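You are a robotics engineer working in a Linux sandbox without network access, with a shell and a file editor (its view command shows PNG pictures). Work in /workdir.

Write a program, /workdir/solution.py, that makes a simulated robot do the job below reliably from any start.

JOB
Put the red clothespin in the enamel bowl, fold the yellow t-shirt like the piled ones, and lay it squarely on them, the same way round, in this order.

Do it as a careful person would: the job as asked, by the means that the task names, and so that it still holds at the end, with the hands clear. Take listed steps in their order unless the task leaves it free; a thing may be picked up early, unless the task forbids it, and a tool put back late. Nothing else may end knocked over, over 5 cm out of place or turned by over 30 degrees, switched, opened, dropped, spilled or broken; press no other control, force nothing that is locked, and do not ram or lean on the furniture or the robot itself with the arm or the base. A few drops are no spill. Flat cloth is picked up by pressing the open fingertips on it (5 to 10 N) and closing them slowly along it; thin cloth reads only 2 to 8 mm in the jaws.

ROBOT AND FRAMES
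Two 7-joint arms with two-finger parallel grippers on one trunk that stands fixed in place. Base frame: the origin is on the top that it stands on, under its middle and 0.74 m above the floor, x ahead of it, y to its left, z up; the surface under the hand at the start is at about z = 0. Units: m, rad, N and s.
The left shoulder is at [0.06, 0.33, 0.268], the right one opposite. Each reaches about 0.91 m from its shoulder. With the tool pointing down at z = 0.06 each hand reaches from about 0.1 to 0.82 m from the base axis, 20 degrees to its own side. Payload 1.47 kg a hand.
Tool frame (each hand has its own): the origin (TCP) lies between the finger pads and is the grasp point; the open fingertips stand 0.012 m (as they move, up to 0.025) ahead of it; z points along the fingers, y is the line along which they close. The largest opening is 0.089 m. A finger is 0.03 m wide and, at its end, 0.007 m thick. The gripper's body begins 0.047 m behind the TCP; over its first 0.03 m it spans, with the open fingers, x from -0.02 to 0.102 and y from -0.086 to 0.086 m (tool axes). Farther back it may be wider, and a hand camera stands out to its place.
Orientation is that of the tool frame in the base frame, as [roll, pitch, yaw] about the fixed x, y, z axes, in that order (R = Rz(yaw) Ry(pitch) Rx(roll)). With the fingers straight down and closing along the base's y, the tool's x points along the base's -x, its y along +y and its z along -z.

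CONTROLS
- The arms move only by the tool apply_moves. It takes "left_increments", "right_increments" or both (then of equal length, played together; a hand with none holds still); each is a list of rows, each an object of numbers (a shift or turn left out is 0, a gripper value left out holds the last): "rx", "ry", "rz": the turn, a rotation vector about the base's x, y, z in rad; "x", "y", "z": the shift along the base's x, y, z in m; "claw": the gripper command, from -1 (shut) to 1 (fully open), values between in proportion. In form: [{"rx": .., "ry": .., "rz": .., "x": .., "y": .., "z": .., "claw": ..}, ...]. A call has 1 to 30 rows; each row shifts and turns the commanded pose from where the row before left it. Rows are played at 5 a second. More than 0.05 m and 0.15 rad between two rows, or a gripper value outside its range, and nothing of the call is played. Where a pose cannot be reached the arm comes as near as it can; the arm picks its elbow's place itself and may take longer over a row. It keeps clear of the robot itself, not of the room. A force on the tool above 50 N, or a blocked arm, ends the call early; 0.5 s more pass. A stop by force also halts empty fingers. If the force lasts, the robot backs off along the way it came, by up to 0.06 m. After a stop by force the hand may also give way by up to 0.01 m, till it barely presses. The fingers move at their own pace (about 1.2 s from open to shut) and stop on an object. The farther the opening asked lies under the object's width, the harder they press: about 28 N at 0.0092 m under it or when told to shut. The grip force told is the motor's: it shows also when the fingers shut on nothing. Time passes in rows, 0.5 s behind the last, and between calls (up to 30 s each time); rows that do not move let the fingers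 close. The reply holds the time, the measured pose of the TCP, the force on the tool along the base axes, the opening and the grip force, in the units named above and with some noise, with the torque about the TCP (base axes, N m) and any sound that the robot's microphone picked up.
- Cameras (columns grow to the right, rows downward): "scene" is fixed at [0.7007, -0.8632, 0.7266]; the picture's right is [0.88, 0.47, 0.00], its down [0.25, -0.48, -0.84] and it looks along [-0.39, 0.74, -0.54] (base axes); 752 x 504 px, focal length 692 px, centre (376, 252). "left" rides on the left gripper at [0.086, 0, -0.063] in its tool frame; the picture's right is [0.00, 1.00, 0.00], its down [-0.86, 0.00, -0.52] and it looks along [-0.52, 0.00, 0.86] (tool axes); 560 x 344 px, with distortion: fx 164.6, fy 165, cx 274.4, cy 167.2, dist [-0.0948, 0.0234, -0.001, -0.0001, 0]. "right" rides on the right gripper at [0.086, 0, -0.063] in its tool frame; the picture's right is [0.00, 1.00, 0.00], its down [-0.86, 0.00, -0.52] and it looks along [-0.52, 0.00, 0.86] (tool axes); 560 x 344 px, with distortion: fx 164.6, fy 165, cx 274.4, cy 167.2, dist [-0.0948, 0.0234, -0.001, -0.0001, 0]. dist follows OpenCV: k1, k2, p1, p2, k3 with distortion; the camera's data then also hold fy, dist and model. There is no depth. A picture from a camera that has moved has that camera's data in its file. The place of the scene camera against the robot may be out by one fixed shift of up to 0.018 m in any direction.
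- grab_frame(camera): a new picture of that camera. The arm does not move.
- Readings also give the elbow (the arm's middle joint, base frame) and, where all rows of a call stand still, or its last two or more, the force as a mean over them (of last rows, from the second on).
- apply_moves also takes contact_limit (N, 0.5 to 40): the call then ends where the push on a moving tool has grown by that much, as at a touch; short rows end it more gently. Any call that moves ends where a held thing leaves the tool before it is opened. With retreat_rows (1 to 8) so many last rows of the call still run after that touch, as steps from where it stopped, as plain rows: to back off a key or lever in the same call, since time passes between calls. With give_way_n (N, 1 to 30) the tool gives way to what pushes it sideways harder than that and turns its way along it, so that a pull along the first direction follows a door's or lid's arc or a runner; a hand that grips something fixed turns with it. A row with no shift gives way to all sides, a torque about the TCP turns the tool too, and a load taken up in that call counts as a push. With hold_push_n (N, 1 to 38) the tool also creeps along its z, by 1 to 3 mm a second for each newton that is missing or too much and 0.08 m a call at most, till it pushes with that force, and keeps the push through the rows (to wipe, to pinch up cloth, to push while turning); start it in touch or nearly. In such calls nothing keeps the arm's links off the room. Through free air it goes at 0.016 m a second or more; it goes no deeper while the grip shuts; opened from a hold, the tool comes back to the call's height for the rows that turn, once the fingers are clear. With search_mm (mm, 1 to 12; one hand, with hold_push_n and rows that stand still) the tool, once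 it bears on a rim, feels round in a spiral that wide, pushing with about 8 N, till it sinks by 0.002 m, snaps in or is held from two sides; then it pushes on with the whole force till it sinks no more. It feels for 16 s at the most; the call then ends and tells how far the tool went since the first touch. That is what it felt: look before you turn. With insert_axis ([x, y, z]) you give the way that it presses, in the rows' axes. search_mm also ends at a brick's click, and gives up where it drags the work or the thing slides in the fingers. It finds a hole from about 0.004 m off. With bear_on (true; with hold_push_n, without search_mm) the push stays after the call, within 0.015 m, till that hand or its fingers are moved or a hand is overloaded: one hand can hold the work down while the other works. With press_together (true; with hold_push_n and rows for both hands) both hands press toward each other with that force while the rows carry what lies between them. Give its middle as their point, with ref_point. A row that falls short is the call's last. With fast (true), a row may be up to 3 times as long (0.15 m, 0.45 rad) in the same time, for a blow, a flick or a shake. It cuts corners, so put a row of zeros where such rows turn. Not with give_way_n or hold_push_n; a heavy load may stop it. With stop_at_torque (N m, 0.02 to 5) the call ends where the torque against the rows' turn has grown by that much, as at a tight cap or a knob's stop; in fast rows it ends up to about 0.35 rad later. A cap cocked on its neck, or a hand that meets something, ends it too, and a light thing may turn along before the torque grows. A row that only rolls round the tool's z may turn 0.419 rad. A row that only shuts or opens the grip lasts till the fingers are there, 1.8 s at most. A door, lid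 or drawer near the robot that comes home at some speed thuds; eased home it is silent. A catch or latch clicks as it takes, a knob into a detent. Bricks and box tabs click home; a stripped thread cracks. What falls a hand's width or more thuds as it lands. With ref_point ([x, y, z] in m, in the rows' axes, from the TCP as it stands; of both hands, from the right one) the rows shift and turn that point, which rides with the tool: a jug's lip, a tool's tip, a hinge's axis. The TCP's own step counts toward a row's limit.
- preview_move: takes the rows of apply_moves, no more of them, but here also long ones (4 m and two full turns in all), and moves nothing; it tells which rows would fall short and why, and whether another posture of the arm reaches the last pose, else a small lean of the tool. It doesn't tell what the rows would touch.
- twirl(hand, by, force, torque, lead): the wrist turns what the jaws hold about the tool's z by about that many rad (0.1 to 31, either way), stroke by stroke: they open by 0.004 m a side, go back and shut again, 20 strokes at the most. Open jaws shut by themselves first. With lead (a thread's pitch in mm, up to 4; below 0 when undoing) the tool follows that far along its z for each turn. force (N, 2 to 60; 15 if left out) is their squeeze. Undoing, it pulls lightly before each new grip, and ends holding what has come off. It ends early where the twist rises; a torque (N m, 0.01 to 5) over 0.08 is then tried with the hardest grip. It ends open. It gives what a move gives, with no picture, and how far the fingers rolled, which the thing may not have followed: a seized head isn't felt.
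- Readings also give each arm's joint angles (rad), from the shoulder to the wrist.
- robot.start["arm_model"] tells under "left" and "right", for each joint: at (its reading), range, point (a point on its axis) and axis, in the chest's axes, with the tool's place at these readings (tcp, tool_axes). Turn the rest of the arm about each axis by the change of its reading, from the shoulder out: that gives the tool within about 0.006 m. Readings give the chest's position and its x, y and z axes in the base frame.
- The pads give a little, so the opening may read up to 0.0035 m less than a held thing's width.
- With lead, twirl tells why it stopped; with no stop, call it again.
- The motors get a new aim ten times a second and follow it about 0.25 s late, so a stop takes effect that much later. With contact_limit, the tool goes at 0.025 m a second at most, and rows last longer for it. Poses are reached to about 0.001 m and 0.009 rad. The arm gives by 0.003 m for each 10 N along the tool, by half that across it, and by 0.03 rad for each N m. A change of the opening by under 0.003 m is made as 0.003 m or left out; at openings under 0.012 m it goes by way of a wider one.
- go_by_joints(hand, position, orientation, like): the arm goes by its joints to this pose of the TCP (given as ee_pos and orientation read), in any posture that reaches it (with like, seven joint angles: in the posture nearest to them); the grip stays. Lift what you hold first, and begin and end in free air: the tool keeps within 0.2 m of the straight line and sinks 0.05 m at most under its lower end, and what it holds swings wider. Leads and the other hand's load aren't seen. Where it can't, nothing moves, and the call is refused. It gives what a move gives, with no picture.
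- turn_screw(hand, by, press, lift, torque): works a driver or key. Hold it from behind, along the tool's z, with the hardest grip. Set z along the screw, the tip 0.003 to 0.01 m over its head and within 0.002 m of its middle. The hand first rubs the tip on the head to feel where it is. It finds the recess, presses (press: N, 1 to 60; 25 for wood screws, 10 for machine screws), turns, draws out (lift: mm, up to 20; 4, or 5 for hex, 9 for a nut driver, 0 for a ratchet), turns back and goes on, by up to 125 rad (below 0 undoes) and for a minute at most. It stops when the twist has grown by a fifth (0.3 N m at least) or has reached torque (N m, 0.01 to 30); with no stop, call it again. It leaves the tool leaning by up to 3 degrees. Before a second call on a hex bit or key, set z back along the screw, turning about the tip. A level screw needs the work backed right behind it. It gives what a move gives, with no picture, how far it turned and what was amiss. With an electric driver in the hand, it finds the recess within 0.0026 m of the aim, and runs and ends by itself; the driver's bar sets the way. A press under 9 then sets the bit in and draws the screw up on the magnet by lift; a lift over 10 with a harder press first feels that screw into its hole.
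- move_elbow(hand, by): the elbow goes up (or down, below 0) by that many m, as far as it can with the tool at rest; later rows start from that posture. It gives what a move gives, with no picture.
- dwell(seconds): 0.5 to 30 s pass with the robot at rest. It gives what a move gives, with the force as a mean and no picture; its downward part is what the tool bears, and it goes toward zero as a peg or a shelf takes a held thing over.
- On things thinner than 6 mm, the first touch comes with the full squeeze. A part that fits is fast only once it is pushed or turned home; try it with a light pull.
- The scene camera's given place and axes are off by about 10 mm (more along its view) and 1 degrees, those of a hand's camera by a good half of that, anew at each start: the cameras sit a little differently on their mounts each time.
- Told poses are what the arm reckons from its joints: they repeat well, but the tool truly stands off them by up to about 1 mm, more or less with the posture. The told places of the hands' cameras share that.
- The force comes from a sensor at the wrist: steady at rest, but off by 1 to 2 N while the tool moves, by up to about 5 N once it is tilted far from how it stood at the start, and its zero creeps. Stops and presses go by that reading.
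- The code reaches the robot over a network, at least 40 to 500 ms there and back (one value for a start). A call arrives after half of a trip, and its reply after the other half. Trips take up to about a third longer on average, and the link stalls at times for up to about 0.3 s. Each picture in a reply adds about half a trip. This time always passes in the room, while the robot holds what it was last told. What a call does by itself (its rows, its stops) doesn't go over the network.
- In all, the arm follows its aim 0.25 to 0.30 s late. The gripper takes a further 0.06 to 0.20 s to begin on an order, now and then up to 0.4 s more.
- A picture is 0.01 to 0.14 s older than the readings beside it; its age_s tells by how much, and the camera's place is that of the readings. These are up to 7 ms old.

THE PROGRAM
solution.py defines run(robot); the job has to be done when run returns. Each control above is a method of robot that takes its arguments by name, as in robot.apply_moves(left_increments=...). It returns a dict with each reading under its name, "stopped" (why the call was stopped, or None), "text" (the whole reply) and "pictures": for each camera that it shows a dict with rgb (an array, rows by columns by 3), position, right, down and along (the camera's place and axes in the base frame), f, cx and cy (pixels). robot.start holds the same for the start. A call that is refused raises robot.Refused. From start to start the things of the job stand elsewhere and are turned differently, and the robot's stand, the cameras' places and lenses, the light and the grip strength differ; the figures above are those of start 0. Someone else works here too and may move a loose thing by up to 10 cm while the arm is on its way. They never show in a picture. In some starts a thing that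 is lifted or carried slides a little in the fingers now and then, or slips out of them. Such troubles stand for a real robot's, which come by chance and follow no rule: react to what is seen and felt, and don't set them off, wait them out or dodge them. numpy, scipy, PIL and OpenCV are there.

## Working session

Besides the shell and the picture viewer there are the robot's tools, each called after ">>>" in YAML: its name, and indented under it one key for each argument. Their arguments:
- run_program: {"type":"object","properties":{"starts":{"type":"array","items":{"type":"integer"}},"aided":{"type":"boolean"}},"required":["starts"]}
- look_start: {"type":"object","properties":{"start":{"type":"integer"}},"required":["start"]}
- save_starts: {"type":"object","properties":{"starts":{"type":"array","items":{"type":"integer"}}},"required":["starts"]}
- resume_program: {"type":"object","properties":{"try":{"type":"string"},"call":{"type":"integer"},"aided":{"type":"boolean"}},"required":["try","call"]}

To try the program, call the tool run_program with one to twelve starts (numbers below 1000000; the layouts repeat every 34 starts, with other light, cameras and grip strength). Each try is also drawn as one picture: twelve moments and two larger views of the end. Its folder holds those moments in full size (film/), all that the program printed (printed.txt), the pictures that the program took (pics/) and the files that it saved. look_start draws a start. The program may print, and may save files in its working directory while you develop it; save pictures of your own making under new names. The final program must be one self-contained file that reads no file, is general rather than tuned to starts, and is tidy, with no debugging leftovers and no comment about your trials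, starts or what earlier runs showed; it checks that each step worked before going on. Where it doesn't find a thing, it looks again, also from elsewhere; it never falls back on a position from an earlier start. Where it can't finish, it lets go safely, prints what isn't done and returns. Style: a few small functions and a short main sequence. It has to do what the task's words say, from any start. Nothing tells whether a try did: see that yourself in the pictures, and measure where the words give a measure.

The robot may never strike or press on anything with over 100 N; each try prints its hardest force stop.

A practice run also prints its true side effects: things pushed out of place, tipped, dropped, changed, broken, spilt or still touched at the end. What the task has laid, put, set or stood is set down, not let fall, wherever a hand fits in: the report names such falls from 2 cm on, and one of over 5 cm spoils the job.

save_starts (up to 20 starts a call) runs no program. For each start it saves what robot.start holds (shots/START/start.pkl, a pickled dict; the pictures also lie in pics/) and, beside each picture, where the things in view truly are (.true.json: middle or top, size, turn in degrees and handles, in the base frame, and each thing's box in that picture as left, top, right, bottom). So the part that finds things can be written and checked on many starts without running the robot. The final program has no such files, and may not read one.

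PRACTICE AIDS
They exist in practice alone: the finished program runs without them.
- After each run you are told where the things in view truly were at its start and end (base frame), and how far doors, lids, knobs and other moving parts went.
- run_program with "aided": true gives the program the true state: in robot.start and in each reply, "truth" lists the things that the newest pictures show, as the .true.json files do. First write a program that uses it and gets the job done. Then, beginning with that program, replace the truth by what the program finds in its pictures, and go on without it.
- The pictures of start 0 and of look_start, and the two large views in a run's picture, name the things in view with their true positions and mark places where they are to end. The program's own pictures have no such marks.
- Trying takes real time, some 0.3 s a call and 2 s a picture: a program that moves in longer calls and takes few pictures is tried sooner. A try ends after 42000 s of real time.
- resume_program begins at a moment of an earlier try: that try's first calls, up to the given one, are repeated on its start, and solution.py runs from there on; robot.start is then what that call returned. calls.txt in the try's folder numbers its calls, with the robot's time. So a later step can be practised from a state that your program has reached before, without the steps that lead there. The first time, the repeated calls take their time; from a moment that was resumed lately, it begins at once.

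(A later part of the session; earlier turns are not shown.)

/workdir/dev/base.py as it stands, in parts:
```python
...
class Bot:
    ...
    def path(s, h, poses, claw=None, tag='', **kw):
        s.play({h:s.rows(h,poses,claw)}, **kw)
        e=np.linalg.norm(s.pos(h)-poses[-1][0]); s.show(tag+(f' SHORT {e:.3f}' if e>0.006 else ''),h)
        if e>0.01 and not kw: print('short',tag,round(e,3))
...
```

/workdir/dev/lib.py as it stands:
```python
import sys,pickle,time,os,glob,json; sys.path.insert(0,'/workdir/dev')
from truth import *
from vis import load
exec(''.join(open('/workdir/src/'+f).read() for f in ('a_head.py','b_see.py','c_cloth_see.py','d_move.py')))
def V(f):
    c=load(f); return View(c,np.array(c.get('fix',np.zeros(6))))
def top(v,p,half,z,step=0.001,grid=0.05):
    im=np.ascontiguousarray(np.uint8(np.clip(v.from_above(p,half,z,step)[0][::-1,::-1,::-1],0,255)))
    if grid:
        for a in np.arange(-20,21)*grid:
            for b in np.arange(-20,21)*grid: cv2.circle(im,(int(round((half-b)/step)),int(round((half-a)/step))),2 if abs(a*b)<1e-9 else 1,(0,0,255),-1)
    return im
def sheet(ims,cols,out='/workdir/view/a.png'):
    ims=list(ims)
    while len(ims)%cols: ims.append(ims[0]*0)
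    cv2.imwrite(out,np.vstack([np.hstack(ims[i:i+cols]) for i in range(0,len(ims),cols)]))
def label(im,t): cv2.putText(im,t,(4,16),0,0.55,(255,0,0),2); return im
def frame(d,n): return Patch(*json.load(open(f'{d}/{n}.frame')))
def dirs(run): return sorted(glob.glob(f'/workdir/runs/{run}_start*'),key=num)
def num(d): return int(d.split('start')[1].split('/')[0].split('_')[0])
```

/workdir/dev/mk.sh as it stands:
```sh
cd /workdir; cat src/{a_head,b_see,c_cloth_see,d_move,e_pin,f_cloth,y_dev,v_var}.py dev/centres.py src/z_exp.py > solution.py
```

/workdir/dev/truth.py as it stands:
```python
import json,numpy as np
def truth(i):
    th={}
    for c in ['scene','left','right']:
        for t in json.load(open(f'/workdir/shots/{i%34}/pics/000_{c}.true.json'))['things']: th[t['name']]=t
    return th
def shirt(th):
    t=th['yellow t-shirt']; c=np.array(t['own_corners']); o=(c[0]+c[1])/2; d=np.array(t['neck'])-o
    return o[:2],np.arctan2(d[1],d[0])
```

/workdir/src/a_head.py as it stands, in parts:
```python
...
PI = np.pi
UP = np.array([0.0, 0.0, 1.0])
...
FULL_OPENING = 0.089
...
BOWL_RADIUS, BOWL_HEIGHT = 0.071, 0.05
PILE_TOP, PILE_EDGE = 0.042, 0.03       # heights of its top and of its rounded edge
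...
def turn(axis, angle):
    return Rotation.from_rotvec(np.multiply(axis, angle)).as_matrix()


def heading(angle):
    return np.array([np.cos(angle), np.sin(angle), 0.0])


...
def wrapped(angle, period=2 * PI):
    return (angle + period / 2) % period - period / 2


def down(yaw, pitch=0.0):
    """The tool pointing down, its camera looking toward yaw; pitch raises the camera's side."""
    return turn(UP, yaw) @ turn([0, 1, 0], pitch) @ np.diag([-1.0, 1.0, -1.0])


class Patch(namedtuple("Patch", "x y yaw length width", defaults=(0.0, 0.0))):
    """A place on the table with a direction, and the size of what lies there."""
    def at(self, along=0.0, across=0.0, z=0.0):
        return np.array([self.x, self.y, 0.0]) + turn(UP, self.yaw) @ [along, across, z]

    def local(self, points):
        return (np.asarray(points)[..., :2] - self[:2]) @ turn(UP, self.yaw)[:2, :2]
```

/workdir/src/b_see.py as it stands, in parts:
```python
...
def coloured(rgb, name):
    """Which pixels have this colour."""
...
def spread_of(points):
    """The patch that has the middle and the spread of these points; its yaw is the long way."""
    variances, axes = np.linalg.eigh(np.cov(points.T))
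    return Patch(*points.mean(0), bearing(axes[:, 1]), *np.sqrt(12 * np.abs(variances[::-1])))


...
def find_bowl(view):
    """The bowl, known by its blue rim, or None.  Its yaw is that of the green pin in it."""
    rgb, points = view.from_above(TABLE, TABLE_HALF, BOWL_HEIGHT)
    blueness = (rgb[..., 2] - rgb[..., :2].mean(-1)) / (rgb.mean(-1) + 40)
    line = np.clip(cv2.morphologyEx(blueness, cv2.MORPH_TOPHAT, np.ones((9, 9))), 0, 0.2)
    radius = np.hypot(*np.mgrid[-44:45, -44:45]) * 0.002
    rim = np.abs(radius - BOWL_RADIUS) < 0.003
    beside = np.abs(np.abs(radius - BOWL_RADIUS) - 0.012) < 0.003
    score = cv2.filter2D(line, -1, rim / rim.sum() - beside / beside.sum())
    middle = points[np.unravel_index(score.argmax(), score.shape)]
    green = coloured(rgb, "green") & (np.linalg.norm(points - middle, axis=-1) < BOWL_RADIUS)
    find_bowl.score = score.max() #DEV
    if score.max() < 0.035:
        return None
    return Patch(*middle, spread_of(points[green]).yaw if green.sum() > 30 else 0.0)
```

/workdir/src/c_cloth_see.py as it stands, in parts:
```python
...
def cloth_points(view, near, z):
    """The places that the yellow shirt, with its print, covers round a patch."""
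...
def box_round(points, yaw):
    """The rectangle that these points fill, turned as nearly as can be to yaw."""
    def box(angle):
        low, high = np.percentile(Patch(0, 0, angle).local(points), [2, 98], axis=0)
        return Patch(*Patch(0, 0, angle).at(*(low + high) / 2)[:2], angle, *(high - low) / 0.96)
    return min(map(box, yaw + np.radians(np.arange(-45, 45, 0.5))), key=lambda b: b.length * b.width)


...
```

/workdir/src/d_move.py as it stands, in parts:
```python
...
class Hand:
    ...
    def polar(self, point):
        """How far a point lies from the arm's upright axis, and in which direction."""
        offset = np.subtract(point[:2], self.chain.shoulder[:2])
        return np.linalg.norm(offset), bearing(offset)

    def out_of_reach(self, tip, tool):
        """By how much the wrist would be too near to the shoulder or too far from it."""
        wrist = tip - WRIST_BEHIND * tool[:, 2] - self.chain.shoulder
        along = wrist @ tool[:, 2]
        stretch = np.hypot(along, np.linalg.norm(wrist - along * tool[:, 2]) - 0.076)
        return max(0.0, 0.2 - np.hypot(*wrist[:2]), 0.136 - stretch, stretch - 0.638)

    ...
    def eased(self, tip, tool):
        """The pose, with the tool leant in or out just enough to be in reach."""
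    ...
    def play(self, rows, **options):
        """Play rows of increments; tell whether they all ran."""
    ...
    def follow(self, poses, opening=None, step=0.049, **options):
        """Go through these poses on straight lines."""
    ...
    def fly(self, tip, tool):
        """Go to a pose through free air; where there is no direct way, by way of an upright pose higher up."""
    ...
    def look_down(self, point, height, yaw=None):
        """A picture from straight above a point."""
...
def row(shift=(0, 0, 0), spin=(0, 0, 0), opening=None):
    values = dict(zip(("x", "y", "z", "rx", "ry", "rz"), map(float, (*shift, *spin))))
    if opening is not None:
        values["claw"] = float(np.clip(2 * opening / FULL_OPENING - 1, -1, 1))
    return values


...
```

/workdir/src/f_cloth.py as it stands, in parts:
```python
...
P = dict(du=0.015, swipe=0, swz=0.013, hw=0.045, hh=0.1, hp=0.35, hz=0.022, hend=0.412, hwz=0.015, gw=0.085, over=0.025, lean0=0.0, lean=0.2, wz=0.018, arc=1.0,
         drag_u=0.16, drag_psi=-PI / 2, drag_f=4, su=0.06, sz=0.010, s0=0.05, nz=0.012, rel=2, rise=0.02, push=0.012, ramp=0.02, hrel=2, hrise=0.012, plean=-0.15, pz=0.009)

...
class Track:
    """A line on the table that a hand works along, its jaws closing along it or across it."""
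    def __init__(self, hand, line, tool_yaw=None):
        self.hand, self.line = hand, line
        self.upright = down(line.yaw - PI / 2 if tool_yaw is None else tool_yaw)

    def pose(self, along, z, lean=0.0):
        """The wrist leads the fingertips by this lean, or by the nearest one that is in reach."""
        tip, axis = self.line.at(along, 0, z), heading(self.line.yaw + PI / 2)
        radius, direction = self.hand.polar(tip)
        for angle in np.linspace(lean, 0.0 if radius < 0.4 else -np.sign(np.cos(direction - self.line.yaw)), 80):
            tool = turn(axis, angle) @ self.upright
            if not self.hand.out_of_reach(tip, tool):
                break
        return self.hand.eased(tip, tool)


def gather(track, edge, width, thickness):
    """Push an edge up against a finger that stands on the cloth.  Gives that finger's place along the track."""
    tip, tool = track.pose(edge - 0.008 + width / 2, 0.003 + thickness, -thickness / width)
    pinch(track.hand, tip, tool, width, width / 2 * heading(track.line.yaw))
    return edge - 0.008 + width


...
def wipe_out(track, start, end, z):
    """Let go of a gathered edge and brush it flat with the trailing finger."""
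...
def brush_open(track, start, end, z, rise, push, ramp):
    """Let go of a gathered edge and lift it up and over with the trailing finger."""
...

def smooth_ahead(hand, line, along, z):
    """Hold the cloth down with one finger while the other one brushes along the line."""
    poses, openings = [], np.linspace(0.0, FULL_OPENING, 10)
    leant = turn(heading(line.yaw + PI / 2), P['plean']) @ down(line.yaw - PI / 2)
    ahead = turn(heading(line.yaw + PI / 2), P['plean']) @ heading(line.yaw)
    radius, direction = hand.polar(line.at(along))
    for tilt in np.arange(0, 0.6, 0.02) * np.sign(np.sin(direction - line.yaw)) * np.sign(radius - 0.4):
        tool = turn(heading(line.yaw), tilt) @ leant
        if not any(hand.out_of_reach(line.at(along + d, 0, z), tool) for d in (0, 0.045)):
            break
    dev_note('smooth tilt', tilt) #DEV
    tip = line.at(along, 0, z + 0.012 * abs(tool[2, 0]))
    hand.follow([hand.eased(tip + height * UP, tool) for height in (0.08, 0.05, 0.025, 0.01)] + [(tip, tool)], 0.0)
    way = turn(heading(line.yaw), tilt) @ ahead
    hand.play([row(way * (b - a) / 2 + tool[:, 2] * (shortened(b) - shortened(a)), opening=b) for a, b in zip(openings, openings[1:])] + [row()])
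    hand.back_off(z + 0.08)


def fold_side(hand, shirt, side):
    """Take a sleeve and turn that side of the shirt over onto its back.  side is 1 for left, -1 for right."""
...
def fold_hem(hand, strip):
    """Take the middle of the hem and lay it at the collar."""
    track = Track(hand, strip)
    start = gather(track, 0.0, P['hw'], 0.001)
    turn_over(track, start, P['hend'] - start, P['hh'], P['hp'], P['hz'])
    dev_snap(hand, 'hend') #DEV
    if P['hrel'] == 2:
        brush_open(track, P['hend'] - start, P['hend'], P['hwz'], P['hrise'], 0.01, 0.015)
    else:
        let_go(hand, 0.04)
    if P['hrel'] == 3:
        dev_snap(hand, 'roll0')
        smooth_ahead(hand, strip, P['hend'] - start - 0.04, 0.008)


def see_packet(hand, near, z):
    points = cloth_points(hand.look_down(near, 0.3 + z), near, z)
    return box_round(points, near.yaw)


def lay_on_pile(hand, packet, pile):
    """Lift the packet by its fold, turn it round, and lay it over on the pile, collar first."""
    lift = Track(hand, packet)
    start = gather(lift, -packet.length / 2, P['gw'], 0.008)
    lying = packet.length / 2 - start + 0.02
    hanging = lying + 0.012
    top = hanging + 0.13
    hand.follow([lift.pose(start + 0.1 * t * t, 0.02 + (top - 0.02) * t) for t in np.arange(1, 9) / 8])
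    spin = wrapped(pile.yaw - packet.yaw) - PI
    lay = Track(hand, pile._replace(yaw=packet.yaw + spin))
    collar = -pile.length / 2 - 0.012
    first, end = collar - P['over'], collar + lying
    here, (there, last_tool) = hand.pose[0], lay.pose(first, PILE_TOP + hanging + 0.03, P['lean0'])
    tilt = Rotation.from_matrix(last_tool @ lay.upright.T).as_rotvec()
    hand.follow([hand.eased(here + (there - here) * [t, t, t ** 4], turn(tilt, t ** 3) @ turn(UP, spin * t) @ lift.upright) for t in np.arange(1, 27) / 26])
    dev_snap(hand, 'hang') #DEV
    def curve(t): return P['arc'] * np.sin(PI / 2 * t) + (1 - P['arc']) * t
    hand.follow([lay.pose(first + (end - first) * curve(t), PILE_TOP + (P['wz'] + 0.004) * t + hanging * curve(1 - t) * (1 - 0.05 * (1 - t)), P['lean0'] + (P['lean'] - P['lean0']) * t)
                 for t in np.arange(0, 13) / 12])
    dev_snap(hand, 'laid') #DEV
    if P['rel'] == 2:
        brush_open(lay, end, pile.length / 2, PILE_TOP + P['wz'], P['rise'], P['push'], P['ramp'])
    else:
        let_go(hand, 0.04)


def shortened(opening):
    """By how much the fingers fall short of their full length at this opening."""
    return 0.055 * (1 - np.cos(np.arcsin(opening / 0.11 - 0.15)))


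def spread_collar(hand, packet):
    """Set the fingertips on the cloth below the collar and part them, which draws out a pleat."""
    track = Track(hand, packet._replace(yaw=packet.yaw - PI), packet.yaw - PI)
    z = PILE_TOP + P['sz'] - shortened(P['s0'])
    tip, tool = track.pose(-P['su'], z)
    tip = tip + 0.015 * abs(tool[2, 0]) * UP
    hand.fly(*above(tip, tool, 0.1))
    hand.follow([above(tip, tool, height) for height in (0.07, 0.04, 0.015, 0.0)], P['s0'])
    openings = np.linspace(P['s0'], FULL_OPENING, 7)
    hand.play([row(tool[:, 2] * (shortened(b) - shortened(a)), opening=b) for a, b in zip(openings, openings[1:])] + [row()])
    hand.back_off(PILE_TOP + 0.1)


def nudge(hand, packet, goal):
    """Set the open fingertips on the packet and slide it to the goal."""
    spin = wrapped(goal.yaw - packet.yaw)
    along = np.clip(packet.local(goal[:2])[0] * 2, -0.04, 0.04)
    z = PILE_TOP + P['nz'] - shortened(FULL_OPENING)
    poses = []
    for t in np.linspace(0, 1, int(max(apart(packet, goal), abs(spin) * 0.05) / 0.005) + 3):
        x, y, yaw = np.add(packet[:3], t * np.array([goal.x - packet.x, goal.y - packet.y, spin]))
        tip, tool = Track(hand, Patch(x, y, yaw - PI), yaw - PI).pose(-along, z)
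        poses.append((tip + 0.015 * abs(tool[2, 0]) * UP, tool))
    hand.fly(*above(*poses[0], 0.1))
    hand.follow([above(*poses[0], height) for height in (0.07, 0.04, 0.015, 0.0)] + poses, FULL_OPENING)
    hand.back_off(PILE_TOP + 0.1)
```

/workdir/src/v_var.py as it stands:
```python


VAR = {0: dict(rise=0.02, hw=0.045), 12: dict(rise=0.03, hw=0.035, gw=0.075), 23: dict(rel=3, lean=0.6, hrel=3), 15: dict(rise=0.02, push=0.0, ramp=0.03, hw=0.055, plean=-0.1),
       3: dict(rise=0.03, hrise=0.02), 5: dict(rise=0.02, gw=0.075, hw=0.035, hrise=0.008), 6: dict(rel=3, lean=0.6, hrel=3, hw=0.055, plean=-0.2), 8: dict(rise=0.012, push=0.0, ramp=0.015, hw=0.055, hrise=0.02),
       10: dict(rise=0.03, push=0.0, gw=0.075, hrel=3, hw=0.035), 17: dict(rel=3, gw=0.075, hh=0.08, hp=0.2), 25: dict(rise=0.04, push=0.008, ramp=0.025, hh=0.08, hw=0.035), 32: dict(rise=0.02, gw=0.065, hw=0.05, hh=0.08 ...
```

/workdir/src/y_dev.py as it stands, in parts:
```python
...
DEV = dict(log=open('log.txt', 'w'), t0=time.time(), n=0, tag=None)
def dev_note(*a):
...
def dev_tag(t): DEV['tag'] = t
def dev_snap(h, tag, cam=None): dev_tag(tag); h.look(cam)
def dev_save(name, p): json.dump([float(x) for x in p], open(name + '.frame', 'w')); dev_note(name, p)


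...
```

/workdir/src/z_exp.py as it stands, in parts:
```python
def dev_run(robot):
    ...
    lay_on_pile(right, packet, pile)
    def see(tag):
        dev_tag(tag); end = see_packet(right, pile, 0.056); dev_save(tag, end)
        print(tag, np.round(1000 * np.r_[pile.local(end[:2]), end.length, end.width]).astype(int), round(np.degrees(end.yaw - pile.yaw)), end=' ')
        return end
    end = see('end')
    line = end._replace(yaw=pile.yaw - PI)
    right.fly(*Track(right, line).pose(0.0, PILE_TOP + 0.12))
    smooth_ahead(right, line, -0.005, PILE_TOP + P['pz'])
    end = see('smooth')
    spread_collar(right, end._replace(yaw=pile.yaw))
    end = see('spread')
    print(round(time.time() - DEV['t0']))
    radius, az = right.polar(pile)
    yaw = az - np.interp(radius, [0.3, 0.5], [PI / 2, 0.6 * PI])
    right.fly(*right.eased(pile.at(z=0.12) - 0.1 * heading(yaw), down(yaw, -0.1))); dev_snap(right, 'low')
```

```bash
cd /workdir; head -30 runs/015_start32/log.txt | cut -c1-170; cat dev/t_pin.py; cat dev/mock_cloth.py; ls shots | wc -l
```

```text
[2.2 8] R fly tip=[ 0.25 -0.46  0.42] z=[-0.  0. -1.] f=[0.0, 0.0, -0.1] gap=0.0888 g=0.2 q=[-0.6 -0.7  0.   2.   0.   1.8 -1.6] 
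pic p00 left
[5.9 22] L fly tip=[0.279 0.327 0.14 ] z=[-0.  0. -1.] f=[0.0, 0.0, 0.2] gap=0.0888 g=0.1 q=[ 0.  -0.9 -0.   2.9 -0.   1.1 -0.1] 
pic p01 left
[7.1 28] L fly tip=[0.282 0.346 0.14 ] z=[-0. -0. -1.] f=[0.3, -0.2, -0.4] gap=0.0888 g=0.0 q=[-0.1 -0.9 -0.   2.9 -0.   1.1 -0.2] 
pic p02 left
[8.4 34] L play 2 {} tip=[0.283 0.346 0.061] z=[ 0.  0. -1.] f=[0.5, 0.1, 0.1] gap=0.0599 g=0.1 q=[-0.1 -0.7 -0.   3.1 -0.   0.8 -0.2] 
pic p03 left
[11.7 45] L play 2 {'contact_limit': 6} tip=[0.282 0.345 0.001] z=[ 0.  0. -1.] f=[0.0, 0.0, 0.3] gap=0.0599 g=0.1 q=[-0.1 -0.4 -0.   3.1 -0.   0.4 -0.2] 
[13.3 52] L play 1 {} tip=[0.282 0.345 0.001] z=[ 0.  0. -1.] f=[-0.1, -0.1, 0.4] gap=0.0148 g=27.5 q=[-0.1 -0.4 -0.   3.1 -0.   0.4 -0.2] 
[15.0 59] L play 5 {} tip=[0.281 0.345 0.14 ] z=[ 0.  0. -1.] f=[0.0, 0.0, -0.3] gap=0.0148 g=26.9 q=[-0.1 -0.9 -0.   2.9 -0.   1.1 -0.2] 
pic p04 left
REFUSED [-0.36  0.01  0.14] [ 0.  0. -1.] [0. 1. 0.]
[16.4 70] L play 1 {} tip=[0.282 0.345 0.151] z=[ 0.  0. -1.] f=[-0.1, 0.4, -0.3] gap=0.0148 g=27.0 q=[-0.1 -0.9 -0.   2.9 -0.   1.2 -0.2] 
[18.8 81] L fly tip=[0.249 0.2   0.42 ] z=[-0.01  0.   -1.  ] f=[0.1, 0.2, 0.1] gap=0.0148 g=26.7 q=[ 0.6 -0.7 -0.   2.  -0.   1.9 -1.6] 
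[20.4 89] R fly tip=[ 0.411 -0.206  0.3  ] z=[ 0.16  0.49 -0.86] f=[-0.3, 0.4, -1.3] gap=0.0888 g=0.1 q=[ 0.  -0.6 -0.   2.4  0.6  1.2 -1.4] 
pic p05 right
[22.4 99] R fly tip=[ 0.421 -0.199  0.26 ] z=[-0.    0.52 -0.85] f=[-0.5, 0.6, -0.7] gap=0.0888 g=0.0 q=[ 0.  -0.4 -0.   2.3  0.6  1.2 -1.8] 
pic p06 right
[26.4 117] R fly tip=[ 0.393 -0.172  0.26 ] z=[ 0.52  0.   -0.86] f=[1.5, -0.4, -0.5] gap=0.0888 g=0.1 q=[ 0.6 -0.8  0.   2.7 -0.4  0.8  0.8] 
pic p07 right
[30.7 136] R fly tip=[ 0.316 -0.612  0.21 ] z=[ 0.52  0.   -0.86] f=[1.6, -0.3, -0.6] gap=0.0888 g=0.1 q=[-1.  -0.5 -0.1  2.6  0.6  0.9 -1.5] 
pic pile right
layout 32 {'rise': 0.02, 'gw': 0.065, 'hw': 0.05, 'hh': 0.085}
shirt P(0.186 -0.172 0.012 0.000 0.000)
pile P(0.342 -0.610 0.445 0.210 0.179)
[34.6 157] R fly tip=[0.483 0.047 0.122] z=[-0.01  0.   -1.  ] f=[0.2, -0.1, -0.3] gap=0.0888 g=0.1 q=[ 0.7  0.4  0.   1.8 -0.   1.   0.7] 
[36.0 226] R play 4 {} tip=[0.484 0.047 0.004] z=[ 0.  0. -1.] f=[0.2, 0.0, -0.1] gap=0.0305 g=0.0 q=[ 0.7  0.6  0.   1.8 -0.   0.7  0.7] 
[43.5 637] R play 6 {'hold_push_n': 7} tip=[0.485 0.048 0.002] z=[ 0.01  0.   -1.  ] f=[-0.1, -0.1, 6.2] gap=0.0048 g=2.8 q=[ 0.7  0.6  0.   1.8 -0.   0.7  0.7] 
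[46.1 804] R play 10 {} tip=[ 0.499 -0.176  0.014] z=[-0.06  0.71 -0.7 ] f=[-0.4, 1.0, -0.6] gap=0.0028 g=26.8 q=[-0.2  0.5  0.2  2.2  1.   0.9 -0.8] 
import sys,pickle; sys.path.insert(0,'/workdir/dev')
from truth import *
exec(open('src/a_head.py').read()+open('src/b_see.py').read())
for i in range(34):
    st=pickle.load(open(f'shots/{i}/start.pkl','rb')); th=truth(i); s=f'{i:2d}'
    for c in ('scene','left','right'):
        v=View(st['pictures'][c]); p=find_pin(v); b=find_bowl(v); t=th['red clothespin']
        s+=f' | {c[0]} '+(f'p {1000*np.hypot(p.x-t["centre"][0],p.y-t["centre"][1]):3.0f} {np.degrees(wrapped(p.yaw-np.radians(t["yaw"]),PI)):3.0f}' if p else 'p   -   -')
        t=th['enamel bowl']
        s+=(f' b {1000*np.hypot(b.x-t["centre"][0],b.y-t["centre"][1]):3.0f}' if b else ' b   -')+f' {find_bowl.score:.2f}'
    print(s)
def _cp(view,near,z):
    L=0.44 if z<0.01 else 0.22
    U,W=np.meshgrid(np.arange(-L/2,L/2,0.004),np.arange(-0.09,0.09,0.004)); return np.c_[U.ravel(),W.ravel()]@ns['turn'](ns['UP'],near.yaw)[:2,:2].T+near[:2]
ns['cloth_points']=_cp
34
```

```bash
cd /workdir; python3 - <<'E'
import re
s=open('src/b_see.py').read()
old=s[s.index("    score = cv2.filter2D"):]
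new='''    score = cv2.filter2D(line, -1, rim / rim.sum() - beside / beside.sum(), borderType=cv2.BORDER_CONSTANT)
    middle = points[np.unravel_index(score.argmax(), score.shape)]
    x, y = np.moveaxis(points - middle, -1, 0)
    on_rim = (np.abs(np.hypot(x, y) - BOWL_RADIUS) < 0.004) & (line > 0.04)
    find_bowl.score = score.max(), len(np.unique(np.arctan2(y[on_rim], x[on_rim]) // (PI / 18))) #DEV
    if score.max() < 0.035 or len(np.unique(np.arctan2(y[on_rim], x[on_rim]) // (PI / 18))) < 18:
        return None
    green = coloured(rgb, "green") & (np.hypot(x, y) < BOWL_RADIUS)
    return Patch(*middle, spread_of(points[green]).yaw if green.sum() > 30 else 0.0)


'''
open('src/b_see.py','w').write(s.replace(old,new))
E
cat > dev/t_bowl.py <<'E'
exec(open('/workdir/dev/lib.py').read())
good=[];bad=[];miss=[];pins=[]
files=[]
for d in sorted(glob.glob('/workdir/runs/01[0-5]_start*')):
    if not os.path.exists(d+'/log.txt'): continue
    for l in open(d+'/log.txt'):
        if l.startswith('pic p') and l.split()[2] in('left','scene') and os.path.exists(f'{d}/{l.split()[1]}.json'): files.append((num(d),f'{d}/{l.split()[1]}.png'))
for k,f in files[::1]:
    v=V(f); b=find_bowl(v); t=truth(k%34)['enamel bowl']['centre']
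    if b:
        e=np.hypot(b.x-t[0],b.y-t[1]); (good if e<0.03 else bad).append((f[14:],round(e,3),find_bowl.score))
    else: miss.append((f[14:],np.round(find_bowl.score,3).tolist(),round(float(np.hypot(*(v.place[:2]-t[:2]))),2)))
print(len(good),'bad',bad); print('sectors',np.percentile([g[2][1] for g in good],[0,2,10,50]),'err',np.percentile([g[1] for g in good],[50,90,100]))
print(len(miss),[m for m in miss if m[1][0]>0.03 or m[2]<0.12][:20])
E
time python3 dev/t_bowl.py
```

```text
445 bad [('010_start20/p01.png', np.float64(0.038), (np.float32(0.061437428), 30)), ('010_start24/p01.png', np.float64(0.049), (np.float32(0.08108975), 37)), ('010_start24/p04.png', np.float64(0.049), (np.float32(0.07726606), 37)), ('010_start24/p07.png', np.float64(0.049), (np.float32(0.077936046), 37)), ('010_start24/p10.png', np.float64(0.049), (np.float32(0.07736341), 37)), ('010_start24/p13.png', np.float64(0.049), (np.float32(0.07791848), 37)), ('010_start24/p16.png', np.float64(0.049), (np.float32(0.077417836), 37)), ('010_start24/p19.png', np.float64(0.049), (np.float32(0.077857964), 37)), ('010_start28/p01.png', np.float64(0.035), (np.float32(0.12216824), 37)), ('010_start28/p04.png', np.float64(0.035), (np.float32(0.12100992), 37)), ('011_start20/p01.png', np.float64(0.038), (np.float32(0.06179358), 30)), ('011_start24/p01.png', np.float64(0.049), (np.float32(0.08114524), 37)), ('011_start24/p06.png', np.float64(0.049), (np.float32(0.07478991), 37)), ('011_start28/p01.png', np.float64(0.035), (np.float32(0.12221691), 37)), ('012_start24/p01.png', np.float64(0.049), (np.float32(0.08144595), 37)), ('012_start24/p06.png', np.float64(0.049), (np.float32(0.07502799), 37)), ('013_start24/p01.png', np.float64(0.049), (np.float32(0.08121492), 37)), ('013_start24/p06.png', np.float64(0.049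), (np.float32(0.07153922), 37)), ('014_start20/p01.png', np.float64(0.038), (np.float32(0.061635647), 30)), ('014_start24/p01.png', np.float64(0.049), (np.float32(0.08134842), 37)), ('014_start24/p06.png', np.float64(0.049), (np.float32(0.07140874), 37)), ('014_start4/p04.png', np.float64(0.038), (np.float32(0.08010268), 37))]
sectors [18.   18.88 26.   37.  ] err [0.005 0.013 0.025]
121 [('010_start20/p00.png', [0.055, 14.0], 0.16), ('010_start28/p06.png', [0.033, 23.0], 0.41), ('011_start20/p00.png', [0.055, 14.0], 0.16), ('011_start20/p04.png', [0.043, 17.0], 0.33), ('011_start28/p05.png', [0.047, 13.0], 0.33), ('011_start31/p02.png', [0.031, 23.0], 0.36), ('012_start18/p01.png', [0.035, 21.0], 0.29), ('012_start31/p02.png', [0.031, 22.0], 0.36), ('012_start7/p02.png', [0.053, 16.0], 0.23), ('012_start9/p02.png', [0.036, 12.0], 0.33), ('013_start24/p02.png', [0.035, 17.0], 0.31), ('013_start31/p02.png', [0.034, 23.0], 0.36), ('013_start7/p02.png', [0.053, 16.0], 0.23), ('013_start9/p02.png', [0.035, 12.0], 0.33), ('014_start20/p00.png', [0.055, 14.0], 0.16), ('015_start10/p02.png', [0.066, 17.0], 0.12), ('015_start10/p07.png', [0.068, 17.0], 0.12), ('015_start12/p01.png', [0.062, 16.0], 0.1), ('015_start12/p02.png', [0.037, 11.0], 0.11), ('015_start12/p03.png', [0.059, 15.0], 0.1)]
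real	1m7.610s
user	1m4.401s
sys	0m4.341s
```

```bash
cd /workdir; sed -i 's/(PI \/ 18))) < 18:/(PI \/ 18))) < 12:/' src/b_see.py; python3 - <<'E'
exec(open('/workdir/dev/lib.py').read())
v=V('/workdir/runs/015_start32/p04.png'); print(find_bowl(v),find_bowl.score, truth(32)['enamel bowl']['centre'])
E
python3 dev/t_bowl.py | tail -2 | cut -c1-600; grep -n "bowl" runs/015_start12/log.txt | head; sed -n 1,22p runs/015_start12/log.txt | cut -c1-120
```

```text
None (np.float32(0.027236065), 16) [0.474, 0.224, 0.025]
sectors [12. 17. 23. 36.] err [0.005  0.0133 0.026 ]
108 [('010_start28/p06.png', [0.033, 23.0], 0.41), ('011_start31/p02.png', [0.031, 23.0], 0.36), ('012_start18/p01.png', [0.035, 21.0], 0.29), ('012_start31/p02.png', [0.031, 22.0], 0.36), ('013_start31/p02.png', [0.034, 23.0], 0.36), ('013_start9/p02.png', [0.035, 12.0], 0.33), ('015_start12/p02.png', [0.037, 11.0], 0.11)]
[2.7 12] R fly tip=[ 0.25  -0.459  0.421] z=[-0. -0. -1.] f=[0.4, -0.1, -0.2] gap=0.0887 g=0.0 q=[-0.7 -0.7  0.   2.   0
pic p00 left
[5.1 23] L fly tip=[0.215 0.124 0.14 ] z=[-0. -0. -1.] f=[-0.1, 0.0, 0.2] gap=0.0887 g=0.0 q=[ 0.9 -0.7  0.   2.8  0.   
pic p01 left
[6.3 31] L play 2 {} tip=[0.215 0.13  0.06 ] z=[-0.  0. -1.] f=[-0.2, 0.3, -0.4] gap=0.06 g=0.1 q=[ 0.9 -0.5 -0.   3.  -
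pic p02 left
[9.5 43] L play 2 {'contact_limit': 6} tip=[0.215 0.13  0.002] z=[ 0.    0.01 -1.  ] f=[0.0, 0.0, 0.1] gap=0.06 g=0.1 q=
[11.3 53] L play 1 {} tip=[0.215 0.13  0.002] z=[ 0.    0.01 -1.  ] f=[0.2, 0.0, 0.2] gap=0.0148 g=28.1 q=[ 0.9 -0.2  0.
[12.9 61] L play 5 {} tip=[0.215 0.128 0.14 ] z=[ 0.    0.01 -1.  ] f=[-0.3, -0.4, 0.3] gap=0.0148 g=27.7 q=[ 0.9 -0.7  
pic p03 left
[16.4 80] L fly tip=[ 0.174 -0.044  0.14 ] z=[-0.  0. -1.] f=[-0.4, -0.2, 0.2] gap=0.0148 g=27.7 q=[ 1.2 -0.2  0.   2.4 
pic p04 left
[17.7 89] L play 2 {} tip=[ 0.172 -0.045  0.08 ] z=[ 0.  0. -1.] f=[0.2, -0.1, 0.5] gap=0.0148 g=27.9 q=[ 1.2 -0.1  0.  
pic p05 left
[19.8 99] L play 1 {'contact_limit': 5} tip=[ 0.172 -0.046  0.047] z=[ 0.  0. -1.] f=[-0.3, 0.1, 0.2] gap=0.0148 g=27.9 
[24.1 119] L play 29 {'contact_limit': 3} tip=[ 0.172 -0.046  0.023] z=[ 0.  0. -1.] f=[-0.3, 0.0, 1.2] gap=0.0148 g=27.
[25.4 124] L play 1 {} tip=[ 0.172 -0.046  0.023] z=[-0. -0. -1.] f=[-0.5, 0.0, 0.3] gap=0.0267 g=0.0 q=[ 1.2  0.1  0.1 
[26.9 130] L play 4 {} tip=[ 0.172 -0.046  0.14 ] z=[-0. -0. -1.] f=[-0.2, -0.4, -0.3] gap=0.0267 g=0.1 q=[ 1.2 -0.2  0.
[28.8 135] L play 1 {} tip=[ 0.172 -0.046  0.14 ] z=[-0. -0. -1.] f=[-0.3, -0.1, -0.1] gap=0.0887 g=0.1 q=[ 1.2 -0.2  0.
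pic p06 left
check P(0.164 -0.043 2.746 0.092 0.019) P(0.170 -0.046 1.098 0.000 0.000)
[32.6 150] L fly tip=[0.25 0.2  0.42] z=[ 0.   -0.01 -1.  ] f=[0.0, -0.1, 0.1] gap=0.0887 g=0.0 q=[ 0.6 -0.7 -0.   2.   
```

```bash
cd /workdir
python3 - <<'E'
s=open('/workdir/src/f_cloth.py').read()
def cut(s,name,new):
    a=s.index('def '+name+'('); b=s.find('\n\n\ndef ',a); b=len(s) if b<0 else b
    return s[:a]+new.strip('\n')+s[b:]
s=cut(s,'smooth_ahead','''
def smooth_ahead(hand, line, along, z):
    """Hold the cloth down with one finger while the other one brushes along the line."""
    openings = np.arange(0.017, FULL_OPENING + 0.001, 0.003)
    leant = turn(heading(line.yaw + PI / 2), P['plean']) @ down(line.yaw - PI / 2)
    radius, direction = hand.polar(line.at(along))
    for tilt in np.arange(0, 0.6, 0.02) * np.sign(np.sin(direction - line.yaw)) * np.sign(radius - 0.4):
        tool = turn(heading(line.yaw), tilt) @ leant
        if not any(hand.out_of_reach(line.at(along + d, 0, z), tool) for d in (0.01, 0.045)):
            break
    dev_note('smooth tilt', tilt) #DEV
    tip = line.at(along + 0.01, 0, z + 0.012 * abs(tool[2, 0]))
    way = tool[:, 1] * np.sign(tool[:, 1] @ heading(line.yaw))
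    hand.fly(*hand.eased(tip + 0.08 * UP, tool))
    hand.follow([hand.eased(tip + height * UP, tool) for height in (0.05, 0.025, 0.01)] + [(tip, tool)], openings[0])
    sweep = [row(way * (b - a) / 2 + tool[:, 2] * (shortened(b) - shortened(a)), opening=b) for a, b in zip(openings, openings[1:])]
    hand.play([row(-0.001 * UP)] + [row()] * 4 + sweep + [row()], hold_push_n=P['pf'])
    hand.follow([hand.eased(hand.pose[0] + height * UP, tool) for height in (0.02, 0.08)])
''')
s=cut(s,'lay_on_pile','''
def lay_on_pile(hand, packet, pile):
    """Lift the packet by its fold, turn it round, and lay it over on the pile, collar first."""
    lift = Track(hand, packet)
    start = gather(lift, -packet.length / 2, P['gw'], 0.008)
    hanging = packet.length / 2 - start + 0.032
    top = hanging + 0.13
    hand.follow([lift.pose(start + 0.1 * t * t, 0.02 + (top - 0.02) * t, P['llean'] * min(1, 2 * t)) for t in np.arange(1, 9) / 8])
    spin = wrapped(pile.yaw - packet.yaw) - PI
    lay = Track(hand, pile._replace(yaw=packet.yaw + spin))
    lay.radial = P['radial']
    drape = P['drape']
    first, end = -pile.length / 2 - 0.025 - max(0, abs(drape - 0.03) - 0.01), -start - 0.01 + P['bias']
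    high, low = PILE_TOP + 0.95 * hanging - min(drape, 0.04), PILE_TOP + 0.03
    (here, first_tool), (there, last_tool) = hand.pose, lay.pose(first, PILE_TOP + hanging + 0.03, P['lean0'])
    tilt0 = Rotation.from_matrix(first_tool @ lift.upright.T).as_rotvec()
    tilt1 = turn(UP, -spin) @ Rotation.from_matrix(last_tool @ lay.upright.T).as_rotvec()
    hand.follow([hand.eased(here + (there - here) * [t, t, t ** 4], turn(UP, spin * t) @ turn(tilt0 + (tilt1 - tilt0) * t ** 3, 1) @ lift.upright) for t in np.arange(1, 27) / 26])
    dev_snap(hand, 'hang') #DEV
    hand.follow([lay.pose(first, z, P['lean0']) for z in np.linspace(there[2], high, 4)[1:]] +
                [lay.pose(first + (end - drape - first) * np.sin(PI / 2 * t), low + (high - low) * np.cos(PI / 2 * t), P['lean0'] + (P['lean'] - P['lean0']) * t) for t in np.arange(1, 13) / 12] +
                [lay.pose(along, low - 0.004, P['lean']) for along in np.linspace(end - drape, end, 2 + int(drape / 0.01))[1:]])
    dev_snap(hand, 'laid') #DEV
    lay.radial = 0
    brush_open(lay, end, pile.length / 2, PILE_TOP + P['wz'], P['rise'], P['push'], P['ramp'])
''')
s=cut(s,'spread_collar','''
def spread_collar(hand, packet):
    """Set the fingertips on the cloth below the collar and part them, which draws out a pleat."""
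    track = Track(hand, packet._replace(yaw=packet.yaw - PI), packet.yaw - PI)
    z = PILE_TOP + P['sz'] - shortened(P['s0'])
    tool = track.pose(-P['su'], z)[1]
    z += 0.015 * abs(tool[2, 0])
    hand.fly(*track.pose(-P['su'], z + 0.09))
    hand.follow([track.pose(-P['su'], z + height) for height in (0.06, 0.035, 0.012, 0.0)], P['s0'])
    openings = np.linspace(P['s0'], FULL_OPENING, 9)
    rows = [row(tool[:, 2] * (shortened(b) - shortened(a)), opening=b) for a, b in zip(openings, openings[1:])] + [row()]
    if P['sf']:
        hand.play([row(-0.0005 * UP), row(), row()] + rows, hold_push_n=P['sf'])
    else:
        hand.play(rows)
    hand.follow([track.pose(-P['su'], z + height) for height in (0.02, 0.09)])
''')
s=s[:s.index('\n\n\ndef nudge')]+'\n'
s=s.replace("        self.hand, self.line = hand, line\n","        self.hand, self.line, self.radial = hand, line, 0\n")
s=s.replace("        radius, direction = self.hand.polar(tip)\n        for angle","        radius, direction = self.hand.polar(tip)\n        if self.radial and radius > 0.4:\n            return self.hand.eased(tip, turn(axis, max(lean, 0.0)) @ self.upright)\n        for angle")
a=s.index("    if P['hrel'] == 2:"); b=s.index('\n\n\ndef see_packet')
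s=s[:a]+'''    if P['hrel'] == 2:
        brush_open(track, P['hend'] - start, P['hend'], P['hwz'], P['hrise'], 0.01, 0.015)
    else:
        wipe_out(track, P['hend'] - start, P['hend'], P['hwz'])'''+s[b:]
s=s.replace("plean=-0.15, pz=0.009)","plean=-0.15, pz=0.016, pf=6, llean=0.0, radial=0, drape=0.04, bias=0.0, sf=0)")
open('/workdir/src/f_cloth.py','w').write(s)
z=open('/workdir/src/z_exp.py').read()
a=z.index("    def see(tag):"); b=z.index("    radius, az = right.polar(pile)")
z=z[:a]+'''    def see(tag):
        dev_tag(tag); pts = cloth_points(right.look_down(pile, 0.356), pile, 0.054); end = box_round(pts, pile.yaw); dev_save(tag, end)
        u, v = end.local(pts).T; sh = np.ptp(v[np.abs(u - end.length / 2 + 0.03) < 0.003])
        print(tag, *np.round(1000 * np.r_[pile.local(end[:2]), end.length, end.width, sh]).astype(int), round(np.degrees(wrapped(end.yaw - pile.yaw))), end=' | ')
        return end
    end = see('end')
    smooth_ahead(right, pile._replace(yaw=pile.yaw - PI), -0.01, PILE_TOP + P['pz'])
    end = see('smooth')
    spread_collar(right, end._replace(yaw=pile.yaw))
    end = see('spread')
    print(round(time.time() - DEV['t0']))
'''+z[b:]
open('/workdir/src/z_exp.py','w').write(z)
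open('/workdir/src/v_var.py','w').write('''

VAR = {3: dict(drape=0.04, lean0=-0.5, llean=-0.5), 5: dict(drape=0.06, hrel=1, hend=0.405, s0=0.03, sf=2), 6: dict(drape=0.0, lean0=-0.6, llean=-0.6, hw=0.055, plean=-0.1),
       8: dict(drape=0.04, hrel=1, hend=0.405, hw=0.055, pf=4, s0=0.03), 10: dict(drape=0.06, lean0=-0.3, llean=-0.3, sf=2), 17: dict(drape=0.04, lean0=-0.8, llean=-0.4, hrel=1, hend=0.405, plean=-0.1, pf=8),
       25: dict(drape=0.06, llean=-0.5, hw=0.055, hend=0.4), 32: dict(drape=0.04, lean0=-0.5, hend=0.39, hrel=1, sf=3),
       0: dict(drape=0.04, radial=1, hrel=1, hend=0.405), 12: dict(drape=0.06, llean=-0.5, s0=0.03, sf=2), 15: dict(drape=0.06, radial=1, llean=-0.5, hw=0.055), 26: dict(drape=0.04, radial=1, hrel=1, hw=0.055, hend=0.4, plean=-0.1)}
''')
E
bash dev/mk.sh; time python3 dev/mock.py 3 5 6 8 10 17 25 32 0 12 15 26 2>&1 | cut -c1-170 | awk '{k=$1$2$3$4$5$6; if(k!=p)print; p=k}' | head -70
```

```text
start 3
end -2 -2 219 180 176 -1 | smooth -2 -2 219 180 176 -1 | spread -2 -2 219 180 176 -1 | 4
  clock 155
start 5
end -2 -2 219 180 176 1 | smooth -2 -2 219 180 176 1 | spread -2 -2 219 180 176 1 | 4
  clock 145
start 6
end -2 -2 219 180 176 -1 | smooth -2 -2 219 180 176 -1 | spread -2 -2 219 180 176 -1 | 4
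  clock 144
start 8
end -2 -2 219 180 176 -1 | smooth -2 -2 219 180 176 -1 | spread -2 -2 219 180 176 -1 | 4
  clock 155
start 10
end -2 -2 219 180 176 -1 | smooth -2 -2 219 180 176 -1 | spread -2 -2 219 180 176 -1 | 4
  clock 146
start 17
end -2 -2 219 180 176 -1 | smooth -2 -2 219 180 176 -1 | spread -2 -2 219 180 176 -1 | 4
  clock 155
start 25
end -2 -2 219 180 176 -1 | smooth -2 -2 219 180 176 -1 | spread -2 -2 219 180 176 -1 | 4
  clock 156
start 32
end -2 -2 219 180 176 1 | smooth -2 -2 219 180 176 1 | spread -2 -2 219 180 176 1 | 4
  clock 155
start 0
end -2 -2 219 180 176 1 | smooth -2 -2 219 180 176 1 | spread -2 -2 219 180 176 1 | 4
  clock 144
start 12
end -2 -2 219 180 176 1 | smooth -2 -2 219 180 176 1 | spread -2 -2 219 180 176 1 | 4
  clock 145
start 15
end -2 -2 219 180 176 1 | smooth -2 -2 219 180 176 1 | spread -2 -2 219 180 176 1 | 4
  clock 146
start 26
end -2 -2 219 180 176 -1 | smooth -2 -2 219 180 176 -1 | spread -2 -2 219 180 176 -1 | 4
  clock 149
real	0m50.305s
user	0m49.885s
sys	0m0.495s
```

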